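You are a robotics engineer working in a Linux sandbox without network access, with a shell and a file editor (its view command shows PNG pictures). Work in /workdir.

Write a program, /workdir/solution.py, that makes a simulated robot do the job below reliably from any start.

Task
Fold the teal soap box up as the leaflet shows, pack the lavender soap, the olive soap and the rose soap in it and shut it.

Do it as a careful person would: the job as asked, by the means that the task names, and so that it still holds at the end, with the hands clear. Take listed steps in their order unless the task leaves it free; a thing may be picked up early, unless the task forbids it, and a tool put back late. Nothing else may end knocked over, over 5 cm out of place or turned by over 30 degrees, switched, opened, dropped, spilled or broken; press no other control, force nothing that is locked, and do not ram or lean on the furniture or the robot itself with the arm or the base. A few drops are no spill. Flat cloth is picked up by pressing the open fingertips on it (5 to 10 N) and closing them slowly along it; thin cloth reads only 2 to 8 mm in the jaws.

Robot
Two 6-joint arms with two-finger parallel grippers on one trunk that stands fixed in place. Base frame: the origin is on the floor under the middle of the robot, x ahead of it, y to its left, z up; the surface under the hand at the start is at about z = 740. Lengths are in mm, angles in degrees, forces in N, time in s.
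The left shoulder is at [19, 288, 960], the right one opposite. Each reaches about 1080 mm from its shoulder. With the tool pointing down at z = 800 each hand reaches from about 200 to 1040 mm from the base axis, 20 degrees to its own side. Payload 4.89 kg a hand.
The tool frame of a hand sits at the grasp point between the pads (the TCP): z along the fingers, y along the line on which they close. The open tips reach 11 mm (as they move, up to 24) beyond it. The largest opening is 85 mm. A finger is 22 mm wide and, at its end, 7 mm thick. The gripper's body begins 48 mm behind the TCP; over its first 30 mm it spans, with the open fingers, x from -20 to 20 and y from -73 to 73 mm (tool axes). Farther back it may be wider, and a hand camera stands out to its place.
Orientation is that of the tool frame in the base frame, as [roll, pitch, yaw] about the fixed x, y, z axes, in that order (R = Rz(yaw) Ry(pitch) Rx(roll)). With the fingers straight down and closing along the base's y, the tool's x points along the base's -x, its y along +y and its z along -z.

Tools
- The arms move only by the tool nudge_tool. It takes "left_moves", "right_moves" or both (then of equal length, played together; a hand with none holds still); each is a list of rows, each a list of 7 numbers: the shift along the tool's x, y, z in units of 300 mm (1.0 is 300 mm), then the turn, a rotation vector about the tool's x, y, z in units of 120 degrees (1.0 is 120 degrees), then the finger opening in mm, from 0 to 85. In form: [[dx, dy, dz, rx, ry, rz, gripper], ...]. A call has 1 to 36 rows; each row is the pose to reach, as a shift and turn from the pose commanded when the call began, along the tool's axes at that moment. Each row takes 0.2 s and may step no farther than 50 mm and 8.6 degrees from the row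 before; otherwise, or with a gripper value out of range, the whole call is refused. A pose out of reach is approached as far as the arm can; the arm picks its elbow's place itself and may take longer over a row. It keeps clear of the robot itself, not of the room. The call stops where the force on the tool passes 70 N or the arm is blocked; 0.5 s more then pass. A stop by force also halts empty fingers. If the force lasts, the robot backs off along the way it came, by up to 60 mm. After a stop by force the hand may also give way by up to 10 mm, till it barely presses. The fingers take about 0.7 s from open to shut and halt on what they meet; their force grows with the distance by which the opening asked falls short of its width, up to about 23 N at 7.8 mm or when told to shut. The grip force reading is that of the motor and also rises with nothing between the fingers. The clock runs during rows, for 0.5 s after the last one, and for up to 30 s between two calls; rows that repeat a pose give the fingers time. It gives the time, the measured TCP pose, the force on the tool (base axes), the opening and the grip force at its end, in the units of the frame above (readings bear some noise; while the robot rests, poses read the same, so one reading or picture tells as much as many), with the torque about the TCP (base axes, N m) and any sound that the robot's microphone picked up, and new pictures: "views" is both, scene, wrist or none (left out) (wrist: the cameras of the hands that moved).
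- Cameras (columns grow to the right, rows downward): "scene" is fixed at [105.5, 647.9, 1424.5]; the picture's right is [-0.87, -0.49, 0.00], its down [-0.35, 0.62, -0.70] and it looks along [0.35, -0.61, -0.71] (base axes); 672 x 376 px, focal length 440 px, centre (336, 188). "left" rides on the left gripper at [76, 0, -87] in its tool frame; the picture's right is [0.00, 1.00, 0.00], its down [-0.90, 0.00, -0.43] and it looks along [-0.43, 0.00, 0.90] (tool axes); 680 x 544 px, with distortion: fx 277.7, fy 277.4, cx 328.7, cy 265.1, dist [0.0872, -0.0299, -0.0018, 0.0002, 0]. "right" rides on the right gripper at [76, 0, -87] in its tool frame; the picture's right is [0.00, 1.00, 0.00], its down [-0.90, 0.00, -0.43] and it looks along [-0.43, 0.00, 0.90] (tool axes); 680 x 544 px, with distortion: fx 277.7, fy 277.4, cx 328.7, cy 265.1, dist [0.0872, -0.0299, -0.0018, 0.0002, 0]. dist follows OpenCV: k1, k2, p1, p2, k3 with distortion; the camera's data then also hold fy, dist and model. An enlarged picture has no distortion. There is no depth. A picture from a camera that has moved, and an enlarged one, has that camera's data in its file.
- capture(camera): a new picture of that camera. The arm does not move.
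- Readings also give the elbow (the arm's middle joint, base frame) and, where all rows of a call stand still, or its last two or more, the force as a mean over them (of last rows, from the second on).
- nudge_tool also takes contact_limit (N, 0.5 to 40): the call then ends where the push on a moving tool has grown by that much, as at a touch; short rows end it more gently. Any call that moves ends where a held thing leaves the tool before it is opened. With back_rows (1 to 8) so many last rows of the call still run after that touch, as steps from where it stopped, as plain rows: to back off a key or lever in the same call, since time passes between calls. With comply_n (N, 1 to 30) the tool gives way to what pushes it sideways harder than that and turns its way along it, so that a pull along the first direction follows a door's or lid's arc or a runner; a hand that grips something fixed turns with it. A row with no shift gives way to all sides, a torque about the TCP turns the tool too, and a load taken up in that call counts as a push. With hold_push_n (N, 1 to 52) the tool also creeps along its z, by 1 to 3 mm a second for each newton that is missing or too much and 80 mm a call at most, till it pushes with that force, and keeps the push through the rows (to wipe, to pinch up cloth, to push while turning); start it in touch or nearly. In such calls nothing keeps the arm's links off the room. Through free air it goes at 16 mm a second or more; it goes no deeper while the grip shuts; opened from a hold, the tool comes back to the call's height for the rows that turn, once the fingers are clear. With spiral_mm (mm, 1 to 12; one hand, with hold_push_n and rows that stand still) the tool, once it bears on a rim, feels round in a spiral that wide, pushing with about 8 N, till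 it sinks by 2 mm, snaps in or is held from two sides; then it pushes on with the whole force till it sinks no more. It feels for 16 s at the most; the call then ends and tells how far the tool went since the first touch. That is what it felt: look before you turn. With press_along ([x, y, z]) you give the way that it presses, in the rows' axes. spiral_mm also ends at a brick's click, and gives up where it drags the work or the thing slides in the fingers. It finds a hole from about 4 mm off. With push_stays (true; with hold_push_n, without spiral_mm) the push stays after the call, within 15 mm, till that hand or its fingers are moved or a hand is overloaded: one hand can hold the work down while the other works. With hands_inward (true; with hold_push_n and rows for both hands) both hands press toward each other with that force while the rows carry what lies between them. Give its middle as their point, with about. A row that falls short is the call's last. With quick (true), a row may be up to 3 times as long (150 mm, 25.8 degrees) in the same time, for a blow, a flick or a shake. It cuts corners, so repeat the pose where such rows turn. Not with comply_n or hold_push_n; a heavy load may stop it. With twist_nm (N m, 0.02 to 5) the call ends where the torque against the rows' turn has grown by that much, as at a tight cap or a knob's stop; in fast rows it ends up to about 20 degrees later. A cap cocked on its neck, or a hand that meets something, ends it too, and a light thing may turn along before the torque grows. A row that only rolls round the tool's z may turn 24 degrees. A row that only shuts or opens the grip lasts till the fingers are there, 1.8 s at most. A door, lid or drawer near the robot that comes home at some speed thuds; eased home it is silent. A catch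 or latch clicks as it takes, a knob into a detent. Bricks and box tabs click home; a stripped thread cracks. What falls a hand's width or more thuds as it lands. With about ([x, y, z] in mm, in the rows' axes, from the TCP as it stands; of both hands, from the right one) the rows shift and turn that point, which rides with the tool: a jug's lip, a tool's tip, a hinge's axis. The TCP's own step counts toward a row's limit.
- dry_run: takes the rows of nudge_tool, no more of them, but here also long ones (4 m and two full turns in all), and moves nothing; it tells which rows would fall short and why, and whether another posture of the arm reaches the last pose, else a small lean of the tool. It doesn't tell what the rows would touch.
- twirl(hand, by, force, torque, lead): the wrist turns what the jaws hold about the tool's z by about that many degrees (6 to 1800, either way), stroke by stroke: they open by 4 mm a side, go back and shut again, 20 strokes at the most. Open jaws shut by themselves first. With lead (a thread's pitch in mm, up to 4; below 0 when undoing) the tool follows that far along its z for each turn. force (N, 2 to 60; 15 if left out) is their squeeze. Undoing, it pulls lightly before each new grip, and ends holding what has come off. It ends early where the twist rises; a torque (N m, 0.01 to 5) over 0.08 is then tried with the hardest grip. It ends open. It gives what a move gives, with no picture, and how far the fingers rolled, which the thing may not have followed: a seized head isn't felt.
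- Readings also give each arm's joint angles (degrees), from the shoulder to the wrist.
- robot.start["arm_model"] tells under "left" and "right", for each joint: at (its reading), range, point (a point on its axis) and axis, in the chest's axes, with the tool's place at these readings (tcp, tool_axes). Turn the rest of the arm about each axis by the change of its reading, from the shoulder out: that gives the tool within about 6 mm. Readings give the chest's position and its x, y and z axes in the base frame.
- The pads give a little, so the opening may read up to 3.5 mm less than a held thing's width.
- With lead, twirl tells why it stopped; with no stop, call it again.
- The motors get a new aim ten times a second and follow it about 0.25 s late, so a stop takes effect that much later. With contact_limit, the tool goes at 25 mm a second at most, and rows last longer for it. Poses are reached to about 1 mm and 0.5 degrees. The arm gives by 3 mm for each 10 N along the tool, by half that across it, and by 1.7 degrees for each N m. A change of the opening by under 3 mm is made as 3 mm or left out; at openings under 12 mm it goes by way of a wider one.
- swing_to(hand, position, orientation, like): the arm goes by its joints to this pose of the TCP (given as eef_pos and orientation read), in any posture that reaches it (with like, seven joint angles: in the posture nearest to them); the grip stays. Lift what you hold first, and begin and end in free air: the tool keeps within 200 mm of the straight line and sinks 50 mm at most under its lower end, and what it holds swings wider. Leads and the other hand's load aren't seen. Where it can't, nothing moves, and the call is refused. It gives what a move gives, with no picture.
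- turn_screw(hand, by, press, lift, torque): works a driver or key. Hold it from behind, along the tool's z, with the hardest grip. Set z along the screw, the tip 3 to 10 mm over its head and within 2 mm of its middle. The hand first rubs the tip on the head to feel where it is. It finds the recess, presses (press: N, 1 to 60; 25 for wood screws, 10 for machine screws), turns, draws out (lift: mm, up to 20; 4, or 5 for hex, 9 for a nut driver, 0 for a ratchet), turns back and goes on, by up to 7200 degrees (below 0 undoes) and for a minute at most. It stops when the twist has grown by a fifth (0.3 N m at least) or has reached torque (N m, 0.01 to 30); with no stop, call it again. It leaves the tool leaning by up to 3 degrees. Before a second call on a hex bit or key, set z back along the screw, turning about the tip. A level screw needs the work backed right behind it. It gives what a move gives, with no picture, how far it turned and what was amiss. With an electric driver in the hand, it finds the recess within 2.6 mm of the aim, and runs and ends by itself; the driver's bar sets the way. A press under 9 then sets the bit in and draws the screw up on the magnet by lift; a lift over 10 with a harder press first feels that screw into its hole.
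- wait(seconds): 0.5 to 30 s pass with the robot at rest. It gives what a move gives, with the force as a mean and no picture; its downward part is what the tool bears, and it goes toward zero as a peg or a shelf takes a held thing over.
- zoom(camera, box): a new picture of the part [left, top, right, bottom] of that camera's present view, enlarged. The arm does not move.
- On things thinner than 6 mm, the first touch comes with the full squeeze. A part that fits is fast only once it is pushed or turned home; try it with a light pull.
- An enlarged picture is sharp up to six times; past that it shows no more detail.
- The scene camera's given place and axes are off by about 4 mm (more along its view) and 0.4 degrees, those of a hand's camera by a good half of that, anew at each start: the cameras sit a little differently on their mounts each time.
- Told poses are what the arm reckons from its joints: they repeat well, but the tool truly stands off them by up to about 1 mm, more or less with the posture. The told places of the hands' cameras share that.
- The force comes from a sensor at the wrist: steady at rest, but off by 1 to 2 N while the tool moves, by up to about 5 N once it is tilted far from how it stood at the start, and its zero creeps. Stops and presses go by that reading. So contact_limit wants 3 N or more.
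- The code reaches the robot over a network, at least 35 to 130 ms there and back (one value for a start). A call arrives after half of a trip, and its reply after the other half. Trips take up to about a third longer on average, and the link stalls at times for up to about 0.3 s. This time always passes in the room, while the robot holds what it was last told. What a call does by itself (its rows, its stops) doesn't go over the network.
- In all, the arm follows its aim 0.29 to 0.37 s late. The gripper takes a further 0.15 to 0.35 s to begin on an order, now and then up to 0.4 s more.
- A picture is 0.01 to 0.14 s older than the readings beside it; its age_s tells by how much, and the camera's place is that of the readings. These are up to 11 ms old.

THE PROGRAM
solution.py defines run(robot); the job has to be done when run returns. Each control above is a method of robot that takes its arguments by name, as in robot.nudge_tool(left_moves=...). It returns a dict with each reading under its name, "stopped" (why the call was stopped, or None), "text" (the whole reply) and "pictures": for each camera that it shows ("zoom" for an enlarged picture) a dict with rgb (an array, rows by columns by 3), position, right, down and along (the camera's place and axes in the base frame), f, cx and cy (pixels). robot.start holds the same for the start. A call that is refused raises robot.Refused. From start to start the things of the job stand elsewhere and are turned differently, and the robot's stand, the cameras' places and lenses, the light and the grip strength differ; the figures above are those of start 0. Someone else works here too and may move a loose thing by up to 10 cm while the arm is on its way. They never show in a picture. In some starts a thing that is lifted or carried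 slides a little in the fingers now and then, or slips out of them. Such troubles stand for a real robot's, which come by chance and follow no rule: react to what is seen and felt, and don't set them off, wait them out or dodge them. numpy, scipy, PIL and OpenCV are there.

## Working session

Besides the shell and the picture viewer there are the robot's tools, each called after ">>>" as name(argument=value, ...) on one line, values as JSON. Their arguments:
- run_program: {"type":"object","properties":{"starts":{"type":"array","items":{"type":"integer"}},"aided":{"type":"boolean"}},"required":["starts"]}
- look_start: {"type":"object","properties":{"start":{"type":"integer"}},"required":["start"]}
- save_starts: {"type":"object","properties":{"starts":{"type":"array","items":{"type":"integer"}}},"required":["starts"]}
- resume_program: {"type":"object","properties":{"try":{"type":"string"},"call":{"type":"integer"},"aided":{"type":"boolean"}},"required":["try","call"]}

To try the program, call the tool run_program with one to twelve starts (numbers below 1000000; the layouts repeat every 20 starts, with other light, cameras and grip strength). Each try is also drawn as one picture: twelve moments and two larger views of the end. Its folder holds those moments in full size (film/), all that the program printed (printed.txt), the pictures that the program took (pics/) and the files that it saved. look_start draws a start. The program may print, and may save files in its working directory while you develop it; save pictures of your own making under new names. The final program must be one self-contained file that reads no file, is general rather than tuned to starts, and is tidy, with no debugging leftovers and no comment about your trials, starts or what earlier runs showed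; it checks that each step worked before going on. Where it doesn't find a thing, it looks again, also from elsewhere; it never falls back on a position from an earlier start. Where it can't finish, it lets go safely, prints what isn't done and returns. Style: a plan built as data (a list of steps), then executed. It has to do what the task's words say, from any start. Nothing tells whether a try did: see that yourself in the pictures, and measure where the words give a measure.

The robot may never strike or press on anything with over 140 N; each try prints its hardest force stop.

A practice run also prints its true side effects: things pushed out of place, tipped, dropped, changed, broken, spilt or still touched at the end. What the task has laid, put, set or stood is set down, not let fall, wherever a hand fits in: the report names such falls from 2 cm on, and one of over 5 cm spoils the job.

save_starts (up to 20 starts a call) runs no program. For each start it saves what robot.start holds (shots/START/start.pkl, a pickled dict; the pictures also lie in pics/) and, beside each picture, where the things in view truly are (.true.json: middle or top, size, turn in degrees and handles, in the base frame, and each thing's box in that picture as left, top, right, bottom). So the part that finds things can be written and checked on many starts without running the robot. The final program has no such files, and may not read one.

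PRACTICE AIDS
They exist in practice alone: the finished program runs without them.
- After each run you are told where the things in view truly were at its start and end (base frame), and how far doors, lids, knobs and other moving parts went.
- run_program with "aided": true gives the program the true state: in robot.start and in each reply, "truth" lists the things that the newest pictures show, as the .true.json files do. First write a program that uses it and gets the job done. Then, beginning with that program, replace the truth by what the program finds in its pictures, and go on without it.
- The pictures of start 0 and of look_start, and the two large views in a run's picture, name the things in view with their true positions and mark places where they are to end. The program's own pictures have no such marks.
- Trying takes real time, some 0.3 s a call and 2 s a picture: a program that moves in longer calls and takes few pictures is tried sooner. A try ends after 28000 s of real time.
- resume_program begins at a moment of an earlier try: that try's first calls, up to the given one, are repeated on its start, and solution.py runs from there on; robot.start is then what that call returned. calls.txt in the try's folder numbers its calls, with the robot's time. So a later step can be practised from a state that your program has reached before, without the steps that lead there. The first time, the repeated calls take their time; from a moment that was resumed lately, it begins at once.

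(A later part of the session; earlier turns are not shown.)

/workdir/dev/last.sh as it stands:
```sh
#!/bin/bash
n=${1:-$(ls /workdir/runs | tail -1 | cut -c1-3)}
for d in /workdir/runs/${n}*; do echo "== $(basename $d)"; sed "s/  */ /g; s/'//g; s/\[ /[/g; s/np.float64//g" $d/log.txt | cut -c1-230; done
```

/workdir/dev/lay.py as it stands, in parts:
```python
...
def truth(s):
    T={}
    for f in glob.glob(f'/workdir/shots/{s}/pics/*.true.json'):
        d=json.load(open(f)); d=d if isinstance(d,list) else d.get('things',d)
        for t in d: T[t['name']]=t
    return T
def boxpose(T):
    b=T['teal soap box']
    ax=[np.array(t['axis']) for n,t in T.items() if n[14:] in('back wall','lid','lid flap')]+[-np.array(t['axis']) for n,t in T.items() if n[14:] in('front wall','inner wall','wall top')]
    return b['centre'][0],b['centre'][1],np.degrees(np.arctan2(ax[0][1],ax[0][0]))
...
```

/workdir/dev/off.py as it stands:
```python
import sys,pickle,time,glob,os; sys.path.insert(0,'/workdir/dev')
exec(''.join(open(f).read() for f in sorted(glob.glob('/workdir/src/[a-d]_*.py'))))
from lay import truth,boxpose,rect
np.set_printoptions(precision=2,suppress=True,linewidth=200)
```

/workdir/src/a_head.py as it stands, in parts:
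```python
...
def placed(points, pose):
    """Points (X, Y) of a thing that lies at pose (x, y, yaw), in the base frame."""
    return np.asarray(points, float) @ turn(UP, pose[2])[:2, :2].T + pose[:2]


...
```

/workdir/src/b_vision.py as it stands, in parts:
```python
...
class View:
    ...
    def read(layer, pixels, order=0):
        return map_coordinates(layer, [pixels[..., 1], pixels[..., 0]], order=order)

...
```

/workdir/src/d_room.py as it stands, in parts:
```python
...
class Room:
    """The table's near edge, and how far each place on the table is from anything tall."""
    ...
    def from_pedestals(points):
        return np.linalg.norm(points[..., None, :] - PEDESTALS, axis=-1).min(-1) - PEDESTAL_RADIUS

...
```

```bash
cd /workdir && cat dev/lay.py && dev/last.sh 035 | cut -c1-200 | head -230
```

```text
import json,glob,numpy as np
def truth(s):
    T={}
    for f in glob.glob(f'/workdir/shots/{s}/pics/*.true.json'):
        d=json.load(open(f)); d=d if isinstance(d,list) else d.get('things',d)
        for t in d: T[t['name']]=t
    return T
def boxpose(T):
    b=T['teal soap box']
    ax=[np.array(t['axis']) for n,t in T.items() if n[14:] in('back wall','lid','lid flap')]+[-np.array(t['axis']) for n,t in T.items() if n[14:] in('front wall','inner wall','wall top')]
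    return b['centre'][0],b['centre'][1],np.degrees(np.arctan2(ax[0][1],ax[0][0]))
HALF=[(0,-167),(39,-167),(39,-170),(73,-170),(73,-167),(95.7,-167),(95.7,-123),(98.7,-123),(98.7,-116.6),(101.5,-116.6),(101.5,-70),(104,-70),(104,-127),(144.5,-127),(146.5,-68.5),(146.5,68.5),(144.5,100),(134.5,120),(104,120),(104,70),(101.5,70),(101.5,116.7),(97,116.7),(97,122.7),(133.6,163),(133.6,228.3),(97,242.7),(97,249.7),(91.6,249.7),(80.3,286),(0,286)]
OUT=np.array(HALF+[(-x,y) for x,y in HALF[::-1]])
def place(P,x,y,a):
    a=np.radians(a); return np.asarray(P)@np.array([[np.cos(a),np.sin(a)],[-np.sin(a),np.cos(a)]])+[x,y]
def rect(t,d=0):
    w,h=t['size'][0]/2+d,t['size'][1]/2+d
    return place([(-w,-h),(w,-h),(w,h),(-w,h)],*t['centre'][:2],t['yaw'])
if __name__=='__main__':
    import cv2
    S=.25; W,H=300,200; im=np.full((H*5,W*4,3),255,np.uint8)
    for s in range(20):
        T=truth(s); ox,oy=(s%4)*W,(s//4)*H
        px=lambda P:np.int32(np.stack([ox+(700-P[:,1])*S,oy+(1000-P[:,0])*S],1))
        cv2.rectangle(im,(ox,oy),(ox+W,oy+H),(0,0,0),1)
        cv2.polylines(im,[px(np.array([[245,-500],[245,700]]))],False,(0,0,200),1)
        cv2.polylines(im,[px(np.array([[200,0],[1000,0]]))],False,(200,200,200),1)
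        b=boxpose(T); cv2.fillPoly(im,[px(place(OUT,*b))],(140,140,0))
        for n,t in T.items():
            if n.endswith('soap'): cv2.fillPoly(im,[px(rect(t))],(180,60,200))
            elif not n.startswith('teal'): cv2.polylines(im,[px(rect(t))],True,(0,0,0),1)
        cv2.putText(im,'%d: %d %d %d'%(s,*b),(ox+3,oy+14),0,.45,(0,0,0))
        L=T.get('box leaflet'); print(s,np.round(b),L and (L['centre'][:2],L['yaw'],L['size']),[n for n in T if not n.startswith('teal') and not n.endswith('soap') and n!='box leaflet'],sum(n.endswith('soap') for n in T))
    cv2.imwrite('/tmp/a.png',im)
== 035_start0
0 survey t0.0
1 make_room t14.7
 hold [-0.4 -35. 2.6] [-3.3 -1.4 11.4]
 hold [-0.1 200.3 2.5] [-1.7 1.4 11. ]
 stopped in row 5 (left hand): the force on the tool passed its limit at 70 N (the readings are from after the [[34.7, 37.5, 0.0, 100.1, 138.1, 90.3, -73.9], [3.4, 15.8, 0.0, 141.0, 156.7, 90.0, -67.8
 drag [476. 88. 3.] [0.4 0.7 2.3] [-0.8 0.3 0.8] [-66. 167.7 2.6] [30. -44. 2.8]
 got [487.1 77.2 22.4] [4. 65.2]
 hold [1.2 -34.4 2.5] [-2.3 -0.8 11.4]
 hold [-0.1 199.8 2.6] [-1.9 1.7 11. ]
 stopped in row 4 (left hand): the force on the tool passed its limit at 70 N (the readings are from after the [[34.7, 37.7, 0.0, 99.7, 138.0, 90.2, -74.4], [3.2, 15.7, 0.0, 140.9, 156.2, 89.9, -67.7]
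 drag [476. 88. 3.] [-1.3 0.2 3.4] [-1.5 -0.3 1.6] [-66.4 168.9 2.4] [31.2 -42.1 2.7]
 got [486.7 77.6 22.1] [3.3 64.6]
 hold [0. -35.5 2.6] [-3.4 -0.9 11. ]
 hold [-0.6 200. 2.6] [-1.5 1.5 11.4]
 drag [476. 88. 3.] [-4. -1.7 10.1] [5.3 -1.4 12.5] [-0.1 199.8 2.7] [3.6 -34.8 2.4]
 got [475.1 86.9 15.6] [0. 47.]
 hold [0.2 -35.6 2.3] [-3.1 -1.6 11.3]
 hold [0.3 200.5 2.7] [-2. 1.4 10.8]
 stopped in row 5 (left hand): the force on the tool passed its limit at 70 N (the readings are from after the [[36.1, 37.2, 0.0, 100.6, 138.1, 90.4, -64.6], [0.7, 16.6, 0.0, 139.5, 156.0, 90.1, -78.4
 drag [476. 88. 3.] [1.1 0.3 1.9] [-0.6 0.1 1.5] [-47.4 191. 3. ] [9.3 -34.9 2.5]
 got [476. 87.2 15.1] [0. 43.7]
 hold [0.6 -34.9 2.4] [-3.4 -1.3 11.1]
 hold [-0. 200.4 2.6] [-2.1 1.1 11.3]
 drag [476. 88. 3.] [-5.6 -0.7 11.9] [5.1 -0. 12.6] [-0.6 200.1 2.3] [2.9 -34.1 2.4]
 got [474.4 87.8 12.6] [0. 31.6]
2 fold_side t171.8
 edge 3.7 floor 0.1 aim -0.9 [11.3 -0.8 0.2]
 arc [8. 2.5 5.9]
 L22 0.96 fs=86/86.5 
3 fold_side t230.2
 edge 3.5 floor -0.1 aim 0.2 [-11. 1. 5.]
 arc [-9. 2.6 7. ]
 L24 0.97 ns=88/87.6 
4 fold_ear t286.3
 L25 0.97 nbe=-16/-15.8 
 L26 0.95 nbe=96/90.5 
5 fold_ear t315.8
 L27 0.95 fbe=-13/-12.6 
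 L28 0.96 e[1.8 0.2 0.4] fbe=92/91.2 
6 fold_ear t351.1
 L29 0.88 ffe=-13/-12.6 
 L30 0.92 ffe=89/90.9 
7 fold_ear t392.8
 L31 0.92 e[0.5 1.7 -0.1] nfe=-16/-15.8 
 L32 0.97 nfe=89/90.5 
8 raise_front_wall t427.1
 edge 3.8 floor -0.1 aim -0.1 [-2.4 -13.4 2.8]
 arc [-2.4 -9.6 8.8]
 L35 0.91 FW=52/51.5 
9 tuck_inner_wall t499.0
 L36 0.80 
 tuck gap 9.2 [0.1 1.3 -1. ]
10 click_tabs t549.9
 text: [heard: click, click]
11 make_room t563.7
 hold [-0.2 -34.7 2.3] [-3.5 -2.2 11.7]
 hold [-2.2 200.1 2.6] [-2.5 1.3 10.5]
 drag [480. 88. 6.] [-6.4 0.2 11.6] [4.2 1.8 12.1] [-0.3 200.5 2.7] [3. -33.8 2.3]
 got [480.4 88.6 9.8] [9.8]
 hold [-1.4 -35.2 2.4] [-3.2 -1.5 11.5]
 hold [0.1 200.1 2.5] [-2.5 0.9 11.3]
 drag [480. 88. 6.] [-6. -0.8 11. ] [4.4 -0.3 11.5] [-0.6 199.6 2.6] [3.1 -34.1 2.4]
 got [479.8 88.6 9.2] [6.4]
 hold [-1.5 -35.9 2.5] [-3.1 -1.7 11.4]
 hold [0.8 200. 2.4] [-2.1 1. 11.2]
 drag [480. 88. 6.] [-5.7 0.1 10.9] [2.7 -1.6 10.8] [-0.4 200. 2.4] [2.3 -34.5 2.6]
 got [480.8 88.7 8.2] [0.]
 hold [-0.5 -34.9 2.5] [-3.2 -1.9 11.3]
 hold [1.1 200.1 2.4] [-1.9 0.5 11. ]
 drag [480. 88. 6.] [-6.2 0.4 11.1] [4.9 0.1 10.9] [-1.3 200.2 2.6] [2.4 -33.6 2.4]
 got [480.3 88.7 7.3] [0.]
12 fold_wing t687.0
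 edge 3.9 floor -0.2 aim -0.6 [11.7 1.5 -0.2]
 arc [9. 1. 5.3]
 L51 0.98 fw=89/89.3 
13 fold_wing t747.0
 edge 4.7 floor -0.1 aim 0.8 [-11.3 2.3 5.9]
 arc [-0.3 0. -0.5]
 L53 0.97 nw=2/0.1 
 edge 6.4 floor -0.2 aim 2.4 [-10.9 -1.9 5.2]
 arc [-10.4 0.9 6.8]
 L54 0.97 nw=93/92.3 
14 crease_flap t846.6
 edge 4.6 floor 0.1 aim 0.4 [-2.3 12. 2.4]
 arc [-2.6 9.5 5.6]
 L56 0.98 flap=45/43.5 
15 raise_back_wall t890.5
 L58 0.88 bw=25/24.9 
 L60 0.94 e[0.5 1.7 -0.1] bw=46/24.9 
16 pack t959.2
 L62 0.94 e[0.4 1.7 -0.1] 
 soap [-314.9 -15.7 69.5]
 grip [478.5 -226.3 166.2] [0. 0. 2.] 68.0 -1.00 [425.7 84.5 96.8]
 held 68.0 [-0.3 -0.5 0.1]
 carried 68.0 [-0.9 -0.5 -0.4] [425.7 84.9 15.7] None
 down 5.21791210884453
 soap [0.4 -3.7 -0.1]
17 pack t999.1
 L68 0.94 e[0.5 1.7 -0.1] 
 soap [-323.5 -100.1 -39.6]
 grip [620.1 -218.2 57.2] [0. 0. 2.] 68.0 -1.00 [482.4 91.2 96.8]
 held 68.0 [-0.4 0.1 -0.4]
 carried 68.0 [-0.1 -0.7 -0.5] [482.5 91.3 35. ] None
 down 8.218055142325625
 L71 0.94 e[0.4 1.9 -0.1] 
 soap [-0.8 -2. 0.8]
18 pack t1041.3
 L74 0.94 e[0.5 1.7 -0.1] 
 soap [-419. 19.5 -64. ]
 grip [569.2 -320.5 -147.2] [0. 0. 2.] 68.0 -1.00 [539. 97.9 -83.2]
 held 68.0 [-0.2 0.1 -0.4]
 carried 70.0 [0.6 -8.7 20. ] [540.5 97.6 44. ] None
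 high [539.7 98.4 45.4]
 down 14.61934242705479
 L77 0.03 e[35.5 -73.3 -25.1] 
TROUBLE the box does not look as expected
 soap [-486.6 209.6 -87.1]
 grip [575.1 -328.2 -145.2] [0. 0. 2.] 68.0 -1.00 [495.6 195.6 -238.1]
 held 68.0 [-0.4 -0. -0.5]
 carried 68.4 [0.9 -0.4 0.1] [495.2 195.5 34.3] None
 down 15.717940715593045
 L86 0.03 e[52. -105.9 -17.5] 
TROUBLE the box does not look as expected
 soap [-121.5 65.7 -16.1]
 grip [481.3 186.8 123.2] [0. 0. 2.] 44.0 -1.00 [508. 152. 123.2]
 held 44.0 [-0.3 -0. -0.5]
 carried 44.0 [-0.2 0.4 -0.9] [508.3 151.8 12.9] None
 down 0.48383898559018235
 soap [-164.7 73. -15.5]
 grip [509.4 153.1 123.9] [0. 0. 2.] 68.0 -1.00 [431.9 315.7 139.4]
 held 68.0 [-0.2 0.3 -0.4]
 carried 68.0 [-0.6 -0.5 -0.3] [431.7 315.8 34.6] None
 down 4.718026535751392
 soap [-0.4 -1.7 0.8]
19 check_soaps t1210.5
 soap [-1.4 -4. 0.9]
 soap [-1.3 -2.9 0.5]
 soap [-0.2 -1.1 1. ]
20 shut t1239.6
 text: ["left hand out of reach, approached as far as the arm can: row 7 (row 7: the arm would meet the robots body; short by 10.0 mm and 2.0 degrees)"]
TROUBLE a move ended early (out of reach)
 text: ["left hand out of reach, approached as far as the arm can: row 1 (row 1: the arm would meet the robots body; short by 9.0 mm and 1.0 degrees)"]
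TROUBLE a move ended early (out of reach)
 text: ["left hand out of reach, approached as far as the arm can: row 1 (row 1: the arm would meet the robots body; short by 10.0 mm and 1.0 degrees)"]
TROUBLE a move ended early (out of reach)
 text: ["left hand out of reach, approached as far as the arm can: row 1 (row 1: the arm would meet the robots body; short by 11.0 mm and 2.0 degrees)"]
TROUBLE a move ended early (out of reach)
end {iw: 91.6, lid: -0.1, wt: 87.4, flap: 43.5, fw: 89.2, FW: 89.4, ffe: 89.6, bw: 42.2, fbe: 90.8, nw: 89.9, nfe: 89.6, nbe: 90.2, ns: 90.2, fs: 89.9}
== 035_start13
0 survey t0.0
1 make_room t15.2
 hold [-0.2 -34.8 2.9] [-1.5 -3.4 11.3]
 hold [0. 199.8 2.9] [-2.1 -0.8 11.3]
 drag [380. 112. -27.] [-5.6 2.2 11.6] [-3.2 3.2 11.6] [-1.1 200.2 2.9] [-0.6 -33. 2.9]
 got [385. 109.5 -27.5] [0. 38.5]
 hold [0. -35.3 2.9] [-1. -3.3 11.1]
 hold [0.5 199.9 2.9] [-2.8 -0.8 11.3]
 drag [380. 112. -27.] [4.8 0.2 10.7] [2.8 -1.7 11. ] [3.1 200.7 3. ] [1.5 -34.6 2.9]
 got [381. 112.9 -26.8] [0. 33.1]
2 fold_side t82.2
 edge 4.5 floor 0.5 aim 0.4 [10.7 0.4 -0.4]
 arc [7.5 2.7 5.2]
 L16 0.96 fs=87/86.9 
3 fold_side t141.0
 stopped in row 8 (left hand): the force on the tool passed its limit at 70 N (the readings are from after the [[23.5, 6.9, 0.0, 156.4, 163.0, 90.0, -93.0]]
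TROUBLE a move ended early (stopped in row 8 (left hand): the force on the tool passed its limit at 70 N (the readings are from after the stop); the commanded pose is now the measured one)
 L20 0.93 ns46/0 nfe-13/0 nbe-14/0
 L21 0.94 ns=44/0.0 nfe-14/0 nbe-14/0
 L22 0.94 ns=44/0.0 nfe-14/0 nbe-14/0
 L23 0.93 ns=44/0.0 nfe-14/0 nbe-14/0
 L24 0.94 ns=45/0.0 nfe-14/-0 nbe-14/0
TROUBLE the near side rests at 45 degrees
 L27 0.94 ns45/0 nfe-13/0 nbe-14/0
 L28 0.94 ns=44/0.0 nfe-14/-0 nbe-14/0
 L29 0.94 ns=44/0.0 nfe-14/-0 nbe-14/0
 L30 0.94 ns=44/0.0 nfe-14/-0 nbe-14/0
 L31 0.93 ns=44/0.0 nfe-14/-0 nbe-14/0
TROUBLE the near side rests at 44 degrees
 L34 0.94 nfe-13/0 nbe-14/0
 edge 5.0 floor 0.4 aim 1.8 [-11. -0.5 6.5]
 arc [-0.4 0.6 0. ]
 L35 0.93 ns=45/0.0 nfe-14/0 nbe-14/0
 L36 0.94 ns=44/0.0 nfe-14/0 nbe-14/0
 L37 0.93 ns=45/0.0 nfe-14/0 nbe-14/0
 L38 0.93 ns=45/0.0 nfe-14/0 nbe-14/0
TROUBLE the near side rests at 45 degrees
end {iw: -0.0, lid: -0.0, wt: -0.0, flap: 0.0, FW: 0.0, fw: 0.1, ffe: -12.9, bw: 0.0, fbe: -12.9, nw: 0.0, nfe: 0.0, nbe: 0.0, ns: 0.0, fs: 86.8}
== 035_start17
0 survey t0.0
1 make_room t14.4
 hold [-0.3 -35.2 2.3] [-3.2 -0.4 10.4]
 hold [-0.2 200.3 2.5] [-1.8 0.9 11.2]
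 stopped in row 3 (left hand): the force on the tool passed its limit at 70 N (the readings are from after the [[43.0, 52.3, 0.0, 70.4, 123.3, 90.2, -74.0], [-19.2, 12.9, 0.0, 145.7, 158.5, 90.1, -81.
 drag [468. 216. -9.] [-0.3 0.5 1.4] [-0.9 -0.9 2. ] [-86.2 175.6 2.8] [78.2 13.3 2.8]
 got [515.1 231.5 30. ] [33.8 68.2]
 hold [0.5 -35. 2.2] [-3.5 -1. 11. ]
 hold [-0.2 200. 2.7] [-1.2 1. 11.1]
 stopped in row 5 (left hand): the force on the tool passed its limit at 70 N (the readings are from after the [[43.3, 51.4, 0.0, 72.4, 124.5, 90.2, -69.8], [-18.8, 13.6, 0.0, 144.7, 158.3, 90.1, -85.
 drag [468. 216. -9.] [-0.3 0. 2.7] [-0.7 0.1 0. ] [-79.8 177.9 2.8] [69.5 8.1 2.8]
 got [509.6 230.1 28.9] [26.5 67.2]
 hold [0.7 -35.4 2.3] [-3.4 -1. 10.6]
 hold [-0.5 200. 2.3] [-1.8 1. 11.4]
 stopped in row 3 (left hand): the force on the tool passed its limit at 70 N (the readings are from after the [[43.1, 51.6, 0.0, 71.9, 123.9, 90.3, -73.1], [-19.3, 12.6, 0.0, 146.4, 159.0, 90.1, -83.
 drag [476. 200. -6.] [-0. 0.2 2.1] [-1.6 -1.3 2.2] [-97.2 195. 2.7] [55.8 20.9 2.8]
 got [507.5 228.4 28.3] [23.3 66.4]
 hold [0.6 -35. 2.2] [-3.7 -1.1 11.1]
 hold [-0.5 200. 2.4] [-3.4 -0.1 11.4]
 stopped in row 3 (left hand): the force on the tool passed its limit at 70 N (the readings are from after the [[43.2, 51.2, 0.0, 72.7, 124.5, 90.3, -72.6], [-19.1, 12.7, 0.0, 146.2, 158.7, 90.2, -83.
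 drag [476. 200. -6.] [-0.9 0.9 0.8] [-0.5 -0.1 0.7] [-97.1 194. 2.8] [53.6 18.2 2.5]
 got [506.8 227.8 28.1] [22.1 65.8]
 hold [1.1 -34.2 2.3] [-3. -1.1 10.6]
 hold [0.1 200. 2.5] [-1.6 0.6 11.4]
 stopped in row 9 (left hand): the force on the tool passed its limit at 70 N (the readings are from after the [[43.6, 48.5, 0.0, 78.2, 127.3, 90.3, -58.3], [-16.6, 15.8, 0.0, 140.9, 156.7, 90.0, -94.
 drag [476. 200. -6.] [-1.4 0.6 1.6] [-1.2 -0.8 2.3] [-63.2 196.2 2.7] [35. 0.1 2.6]
 got [496.5 219. 24.5] [6.5 56.8]
2 fold_side t166.2
 edge 5.4 floor -0.2 aim 0.6 [12.4 0.2 -0.7]
 arc [9.3 2.9 6. ]
 L22 0.96 fs=87/86.9 
3 fold_side t224.8
 edge 1.5 floor -0.0 aim -0.9 [-11.8 1.6 5.3]
 arc [-0.2 0. -0.1]
 L24 0.94 ns=42/1.8 nfe-14/0 nbe-14/0
 L25 0.93 ns=42/1.8 nfe-14/0 nbe-14/0
 L26 0.92 ns=41/1.8 nfe-14/0 nbe-14/0
 L27 0.94 ns=41/1.8 nfe-14/0 nbe-14/0
TROUBLE the near side rests at 41 degrees
 hold [0.4 -35.3 2.2] [-3.4 -1.2 11. ]
 hold [-0.1 200.1 2.4] [-1.5 0.3 11.4]
```

View /workdir/start0/pics/000_scene.png

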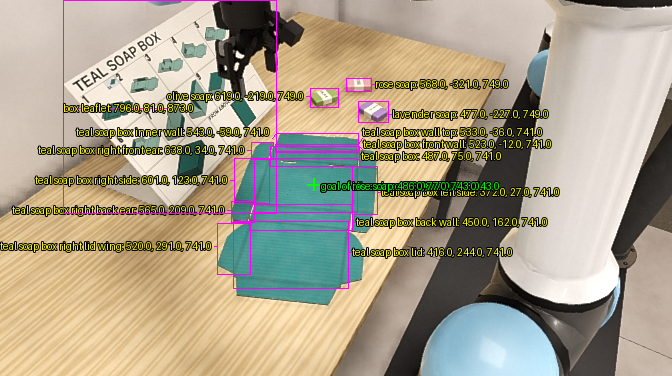

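```bash
cd /workdir && cat > /tmp/acc.py <<'E'
exec(open('/workdir/dev/off.py').read())
def dist_rect(P,t):
    a=np.radians(t['yaw']); R=np.array([[np.cos(a),-np.sin(a)],[np.sin(a),np.cos(a)]])
    q=np.abs((P-np.array(t['centre'][:2]))@R)-np.array(t['size'][:2])/2
    return np.linalg.norm(np.maximum(q,0),axis=-1)
for s in range(20):
    T=truth(s); b=np.array(boxpose(T)); L=T['box leaflet']
    soaps=[t for n,t in T.items() if n.endswith('soap') and not n.startswith('teal')]
    def row(pts):
        P=placed(pts,b); return dist_rect(P,L).round(0), np.min([dist_rect(P,t) for t in soaps],0).round(0)
    far=row([(160,10),(145,104),(145,-104)]); near=row([(-160,10),(-145,104),(-145,-104),(0,-190)])
    print(s,b.round(0),'far leaf',far[0],'soap',far[1],'near soap',near[1],'ped',Room.from_pedestals(placed([(-169,10),(-145,143),(-145,-143),(0,-337),(-20,-152)],b)).round(0),'x',placed([(-171,10)],b)[0,0].round(0), [n for n in T if not n.startswith('teal') and not n.endswith('soap') and n!='box leaflet'])
E
python3 /tmp/acc.py; python3 dev/lay.py >/dev/null
```

```text
0 [487.  75.  23.] far leaf [ 63. 106.  42.] soap [325. 408. 218.] near soap [247. 340. 132.  98.] ped [209.  86. 191. 314. 309.] x 326.0 []
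1 [602. 139.  -2.] far leaf [48. 55. 74.] soap [249. 332. 143.] near soap [200. 289.  89.  33.] ped [184. 150. 299. 299. 384.] x 432.0 []Traceback (most recent call last):
  File "/tmp/acc.py", line 7, in <module>
    T=truth(s); b=np.array(boxpose(T)); L=T['box leaflet']
                                          ~^^^^^^^^^^^^^^^
KeyError: 'box leaflet'
```

View /tmp/a.png

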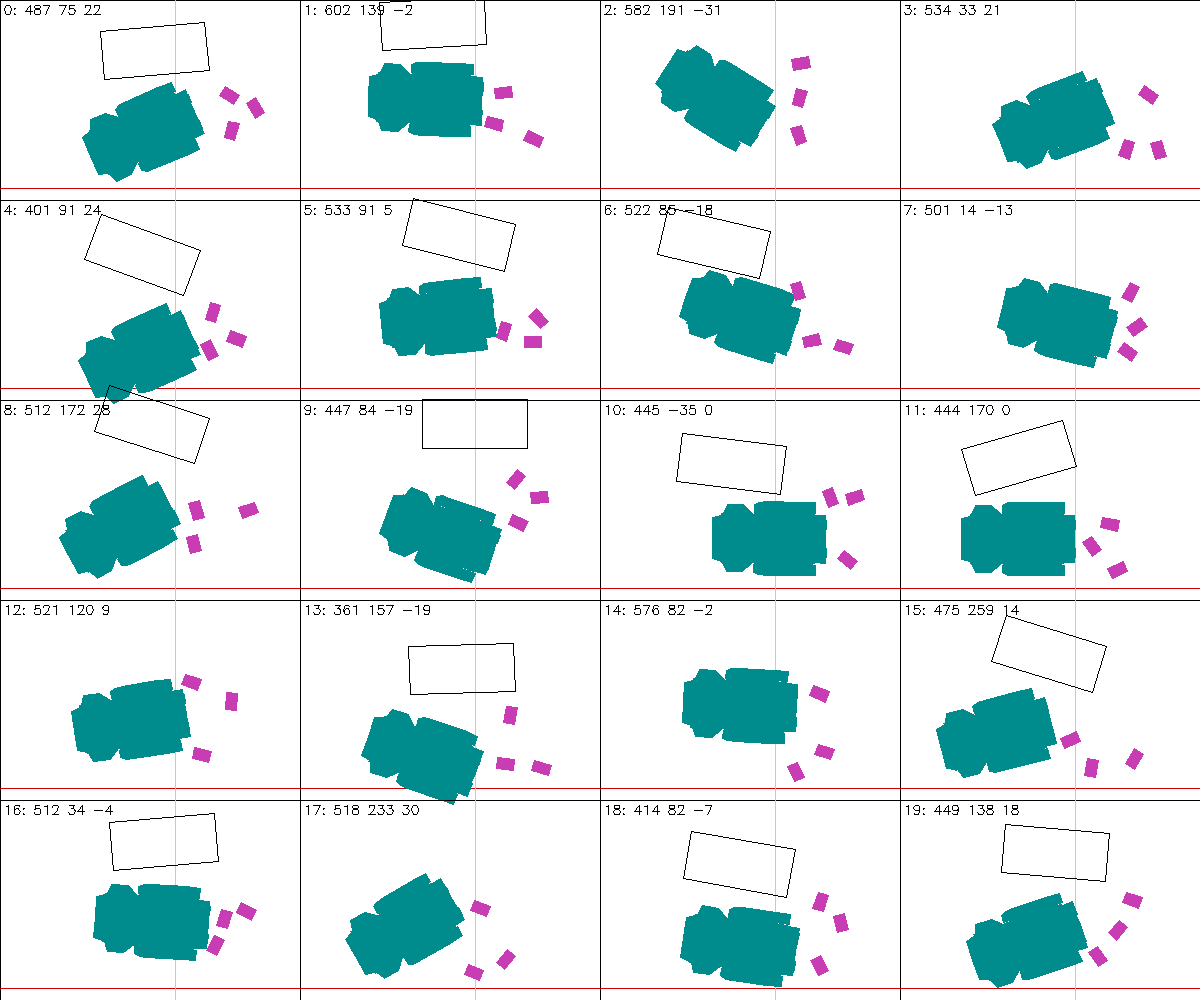

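```bash
cd /workdir && sed -i "s/L=T\['box leaflet'\]/L=T.get('box leaflet',dict(yaw=0,centre=[3000,0],size=[1,1]))/" /tmp/acc.py && python3 /tmp/acc.py; grep -n -i "leaflet" runs/035_start17/calls.txt | head -3; ls runs/035_start17 | head -30; ls runs | tail -20
```

```text
0 [487.  75.  23.] far leaf [ 63. 106.  42.] soap [325. 408. 218.] near soap [247. 340. 132.  98.] ped [209.  86. 191. 314. 309.] x 326.0 []
1 [602. 139.  -2.] far leaf [48. 55. 74.] soap [249. 332. 143.] near soap [200. 289.  89.  33.] ped [184. 150. 299. 299. 384.] x 432.0 []
2 [582. 191. -32.] far leaf [2279. 2249. 2350.] soap [186. 270. 110.] near soap [349. 421. 256.  93.] ped [132. 202. 150. 199. 275.] x 442.0 []
3 [534.  33.  22.] far leaf [2323. 2376. 2292.] soap [358. 424. 257.] near soap [159. 252.  74. 111.] ped [234. 146. 200. 341. 321.] x 371.0 []
4 [401.  91.  24.] far leaf [138. 214.  69.] soap [288. 356. 185.] near soap [199. 291.  84.  59.] ped [156.  25. 144. 247. 256.] x 241.0 []
5 [533.  91.   6.] far leaf [ 80. 126.  56.] soap [284. 350. 204.] near soap [186. 274.  76.  39.] ped [179.  99. 219. 262. 315.] x 362.0 []
6 [522.  85. -18.] far leaf [ 18.  12. 133.] soap [107. 202.  12.] near soap [264. 340. 160.  18.] ped [135. 125. 226. 128. 266.] x 363.0 []
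7 [501.  14. -14.] far leaf [2341. 2334. 2386.] soap [179. 273.  65.] near soap [237. 320. 133.  36.] ped [178. 133. 150. 102. 209.] x 337.0 []
8 [512. 172.  28.] far leaf [194. 273. 123.] soap [318. 388. 229.] near soap [168. 263.  61.  63.] ped [163.  45. 284. 404. 366.] x 356.0 []
9 [447.  84. -19.] far leaf [206. 189. 258.] soap [180. 265.  84.] near soap [345. 396. 281. 123.] ped [ 82.  61. 190.  58. 212.] x 289.0 []
10 [445. -35.  -1.] far leaf [ 19.  43. 122.] soap [165. 260.  62.] near soap [240. 327. 130.  69.] ped [178. 119.  67. 111. 158.] x 274.0 []
11 [444. 170.   0.] far leaf [ 72.  61. 118.] soap [274. 344. 186.] near soap [256. 331. 156.  19.] ped [ 48. -12. 186. 186. 268.] x 273.0 []
12 [521. 120.   9.] far leaf [2327. 2365. 2319.] soap [182. 272.  69.] near soap [173. 268.  67.  91.] ped [157.  73. 233. 281. 331.] x 351.0 []
13 [361. 157. -19.] far leaf [110.  90. 165.] soap [229. 323. 134.] near soap [325. 394. 236.  69.] ped [-29. -48.  95.  47. 188.] x 203.0 []
14 [576.  82.  -3.] far leaf [2265. 2280. 2284.] soap [250. 334. 137.] near soap [171. 264.  98.  59.] ped [198. 148. 243. 252. 328.] x 406.0 []
15 [475. 259.  14.] far leaf [114. 177.  68.] soap [309. 367. 237.] near soap [208. 298.  93.  76.] ped [ 41. -28. 183. 337. 261.] x 307.0 []
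16 [512.  34.  -4.] far leaf [64. 64. 96.] soap [245. 330. 138.] near soap [186. 274.  76.  12.] ped [188. 120. 164. 170. 246.] x 342.0 []
17 [518. 233.  31.] far leaf [2371. 2442. 2314.] soap [319. 380. 237.] near soap [135. 209. 113.  69.] ped [132.  21. 285. 453. 339.] x 366.0 []
18 [414.  82.  -7.] far leaf [58. 77. 68.] soap [222. 317. 113.] near soap [276. 355. 172.  47.] ped [ 85.  16. 151.  79. 199.] x 246.0 []
19 [449. 138.  19.] far leaf [105. 156.  73.] soap [328. 375. 266.] near soap [178. 269.  64. 100.] ped [123.   8. 205. 277. 310.] x 284.0 []
calls.txt
film
film.png
log.txt
look021.pkl
look022.pkl
look023.pkl
look024.pkl
look025.pkl
look026.pkl
look027.pkl
look044.pkl
look045.pkl
look046.pkl
look047.pkl
look048.pkl
look051.pkl
look052.pkl
look053.pkl
look054.pkl
look055.pkl
look056.pkl
look057.pkl
look058.pkl
look059.pkl
look060.pkl
look061.pkl
look063.pkl
look064.pkl
look065.pkl
026_start10
027_start13
027_start15
027_start17
027_start2
027_start4
027_start6
028_start15
028_start6
029_start6
030_start6
031_start13
031_start15
032_start13
033_start13
034_start15
034_start3
035_start0
035_start13
035_start17
```

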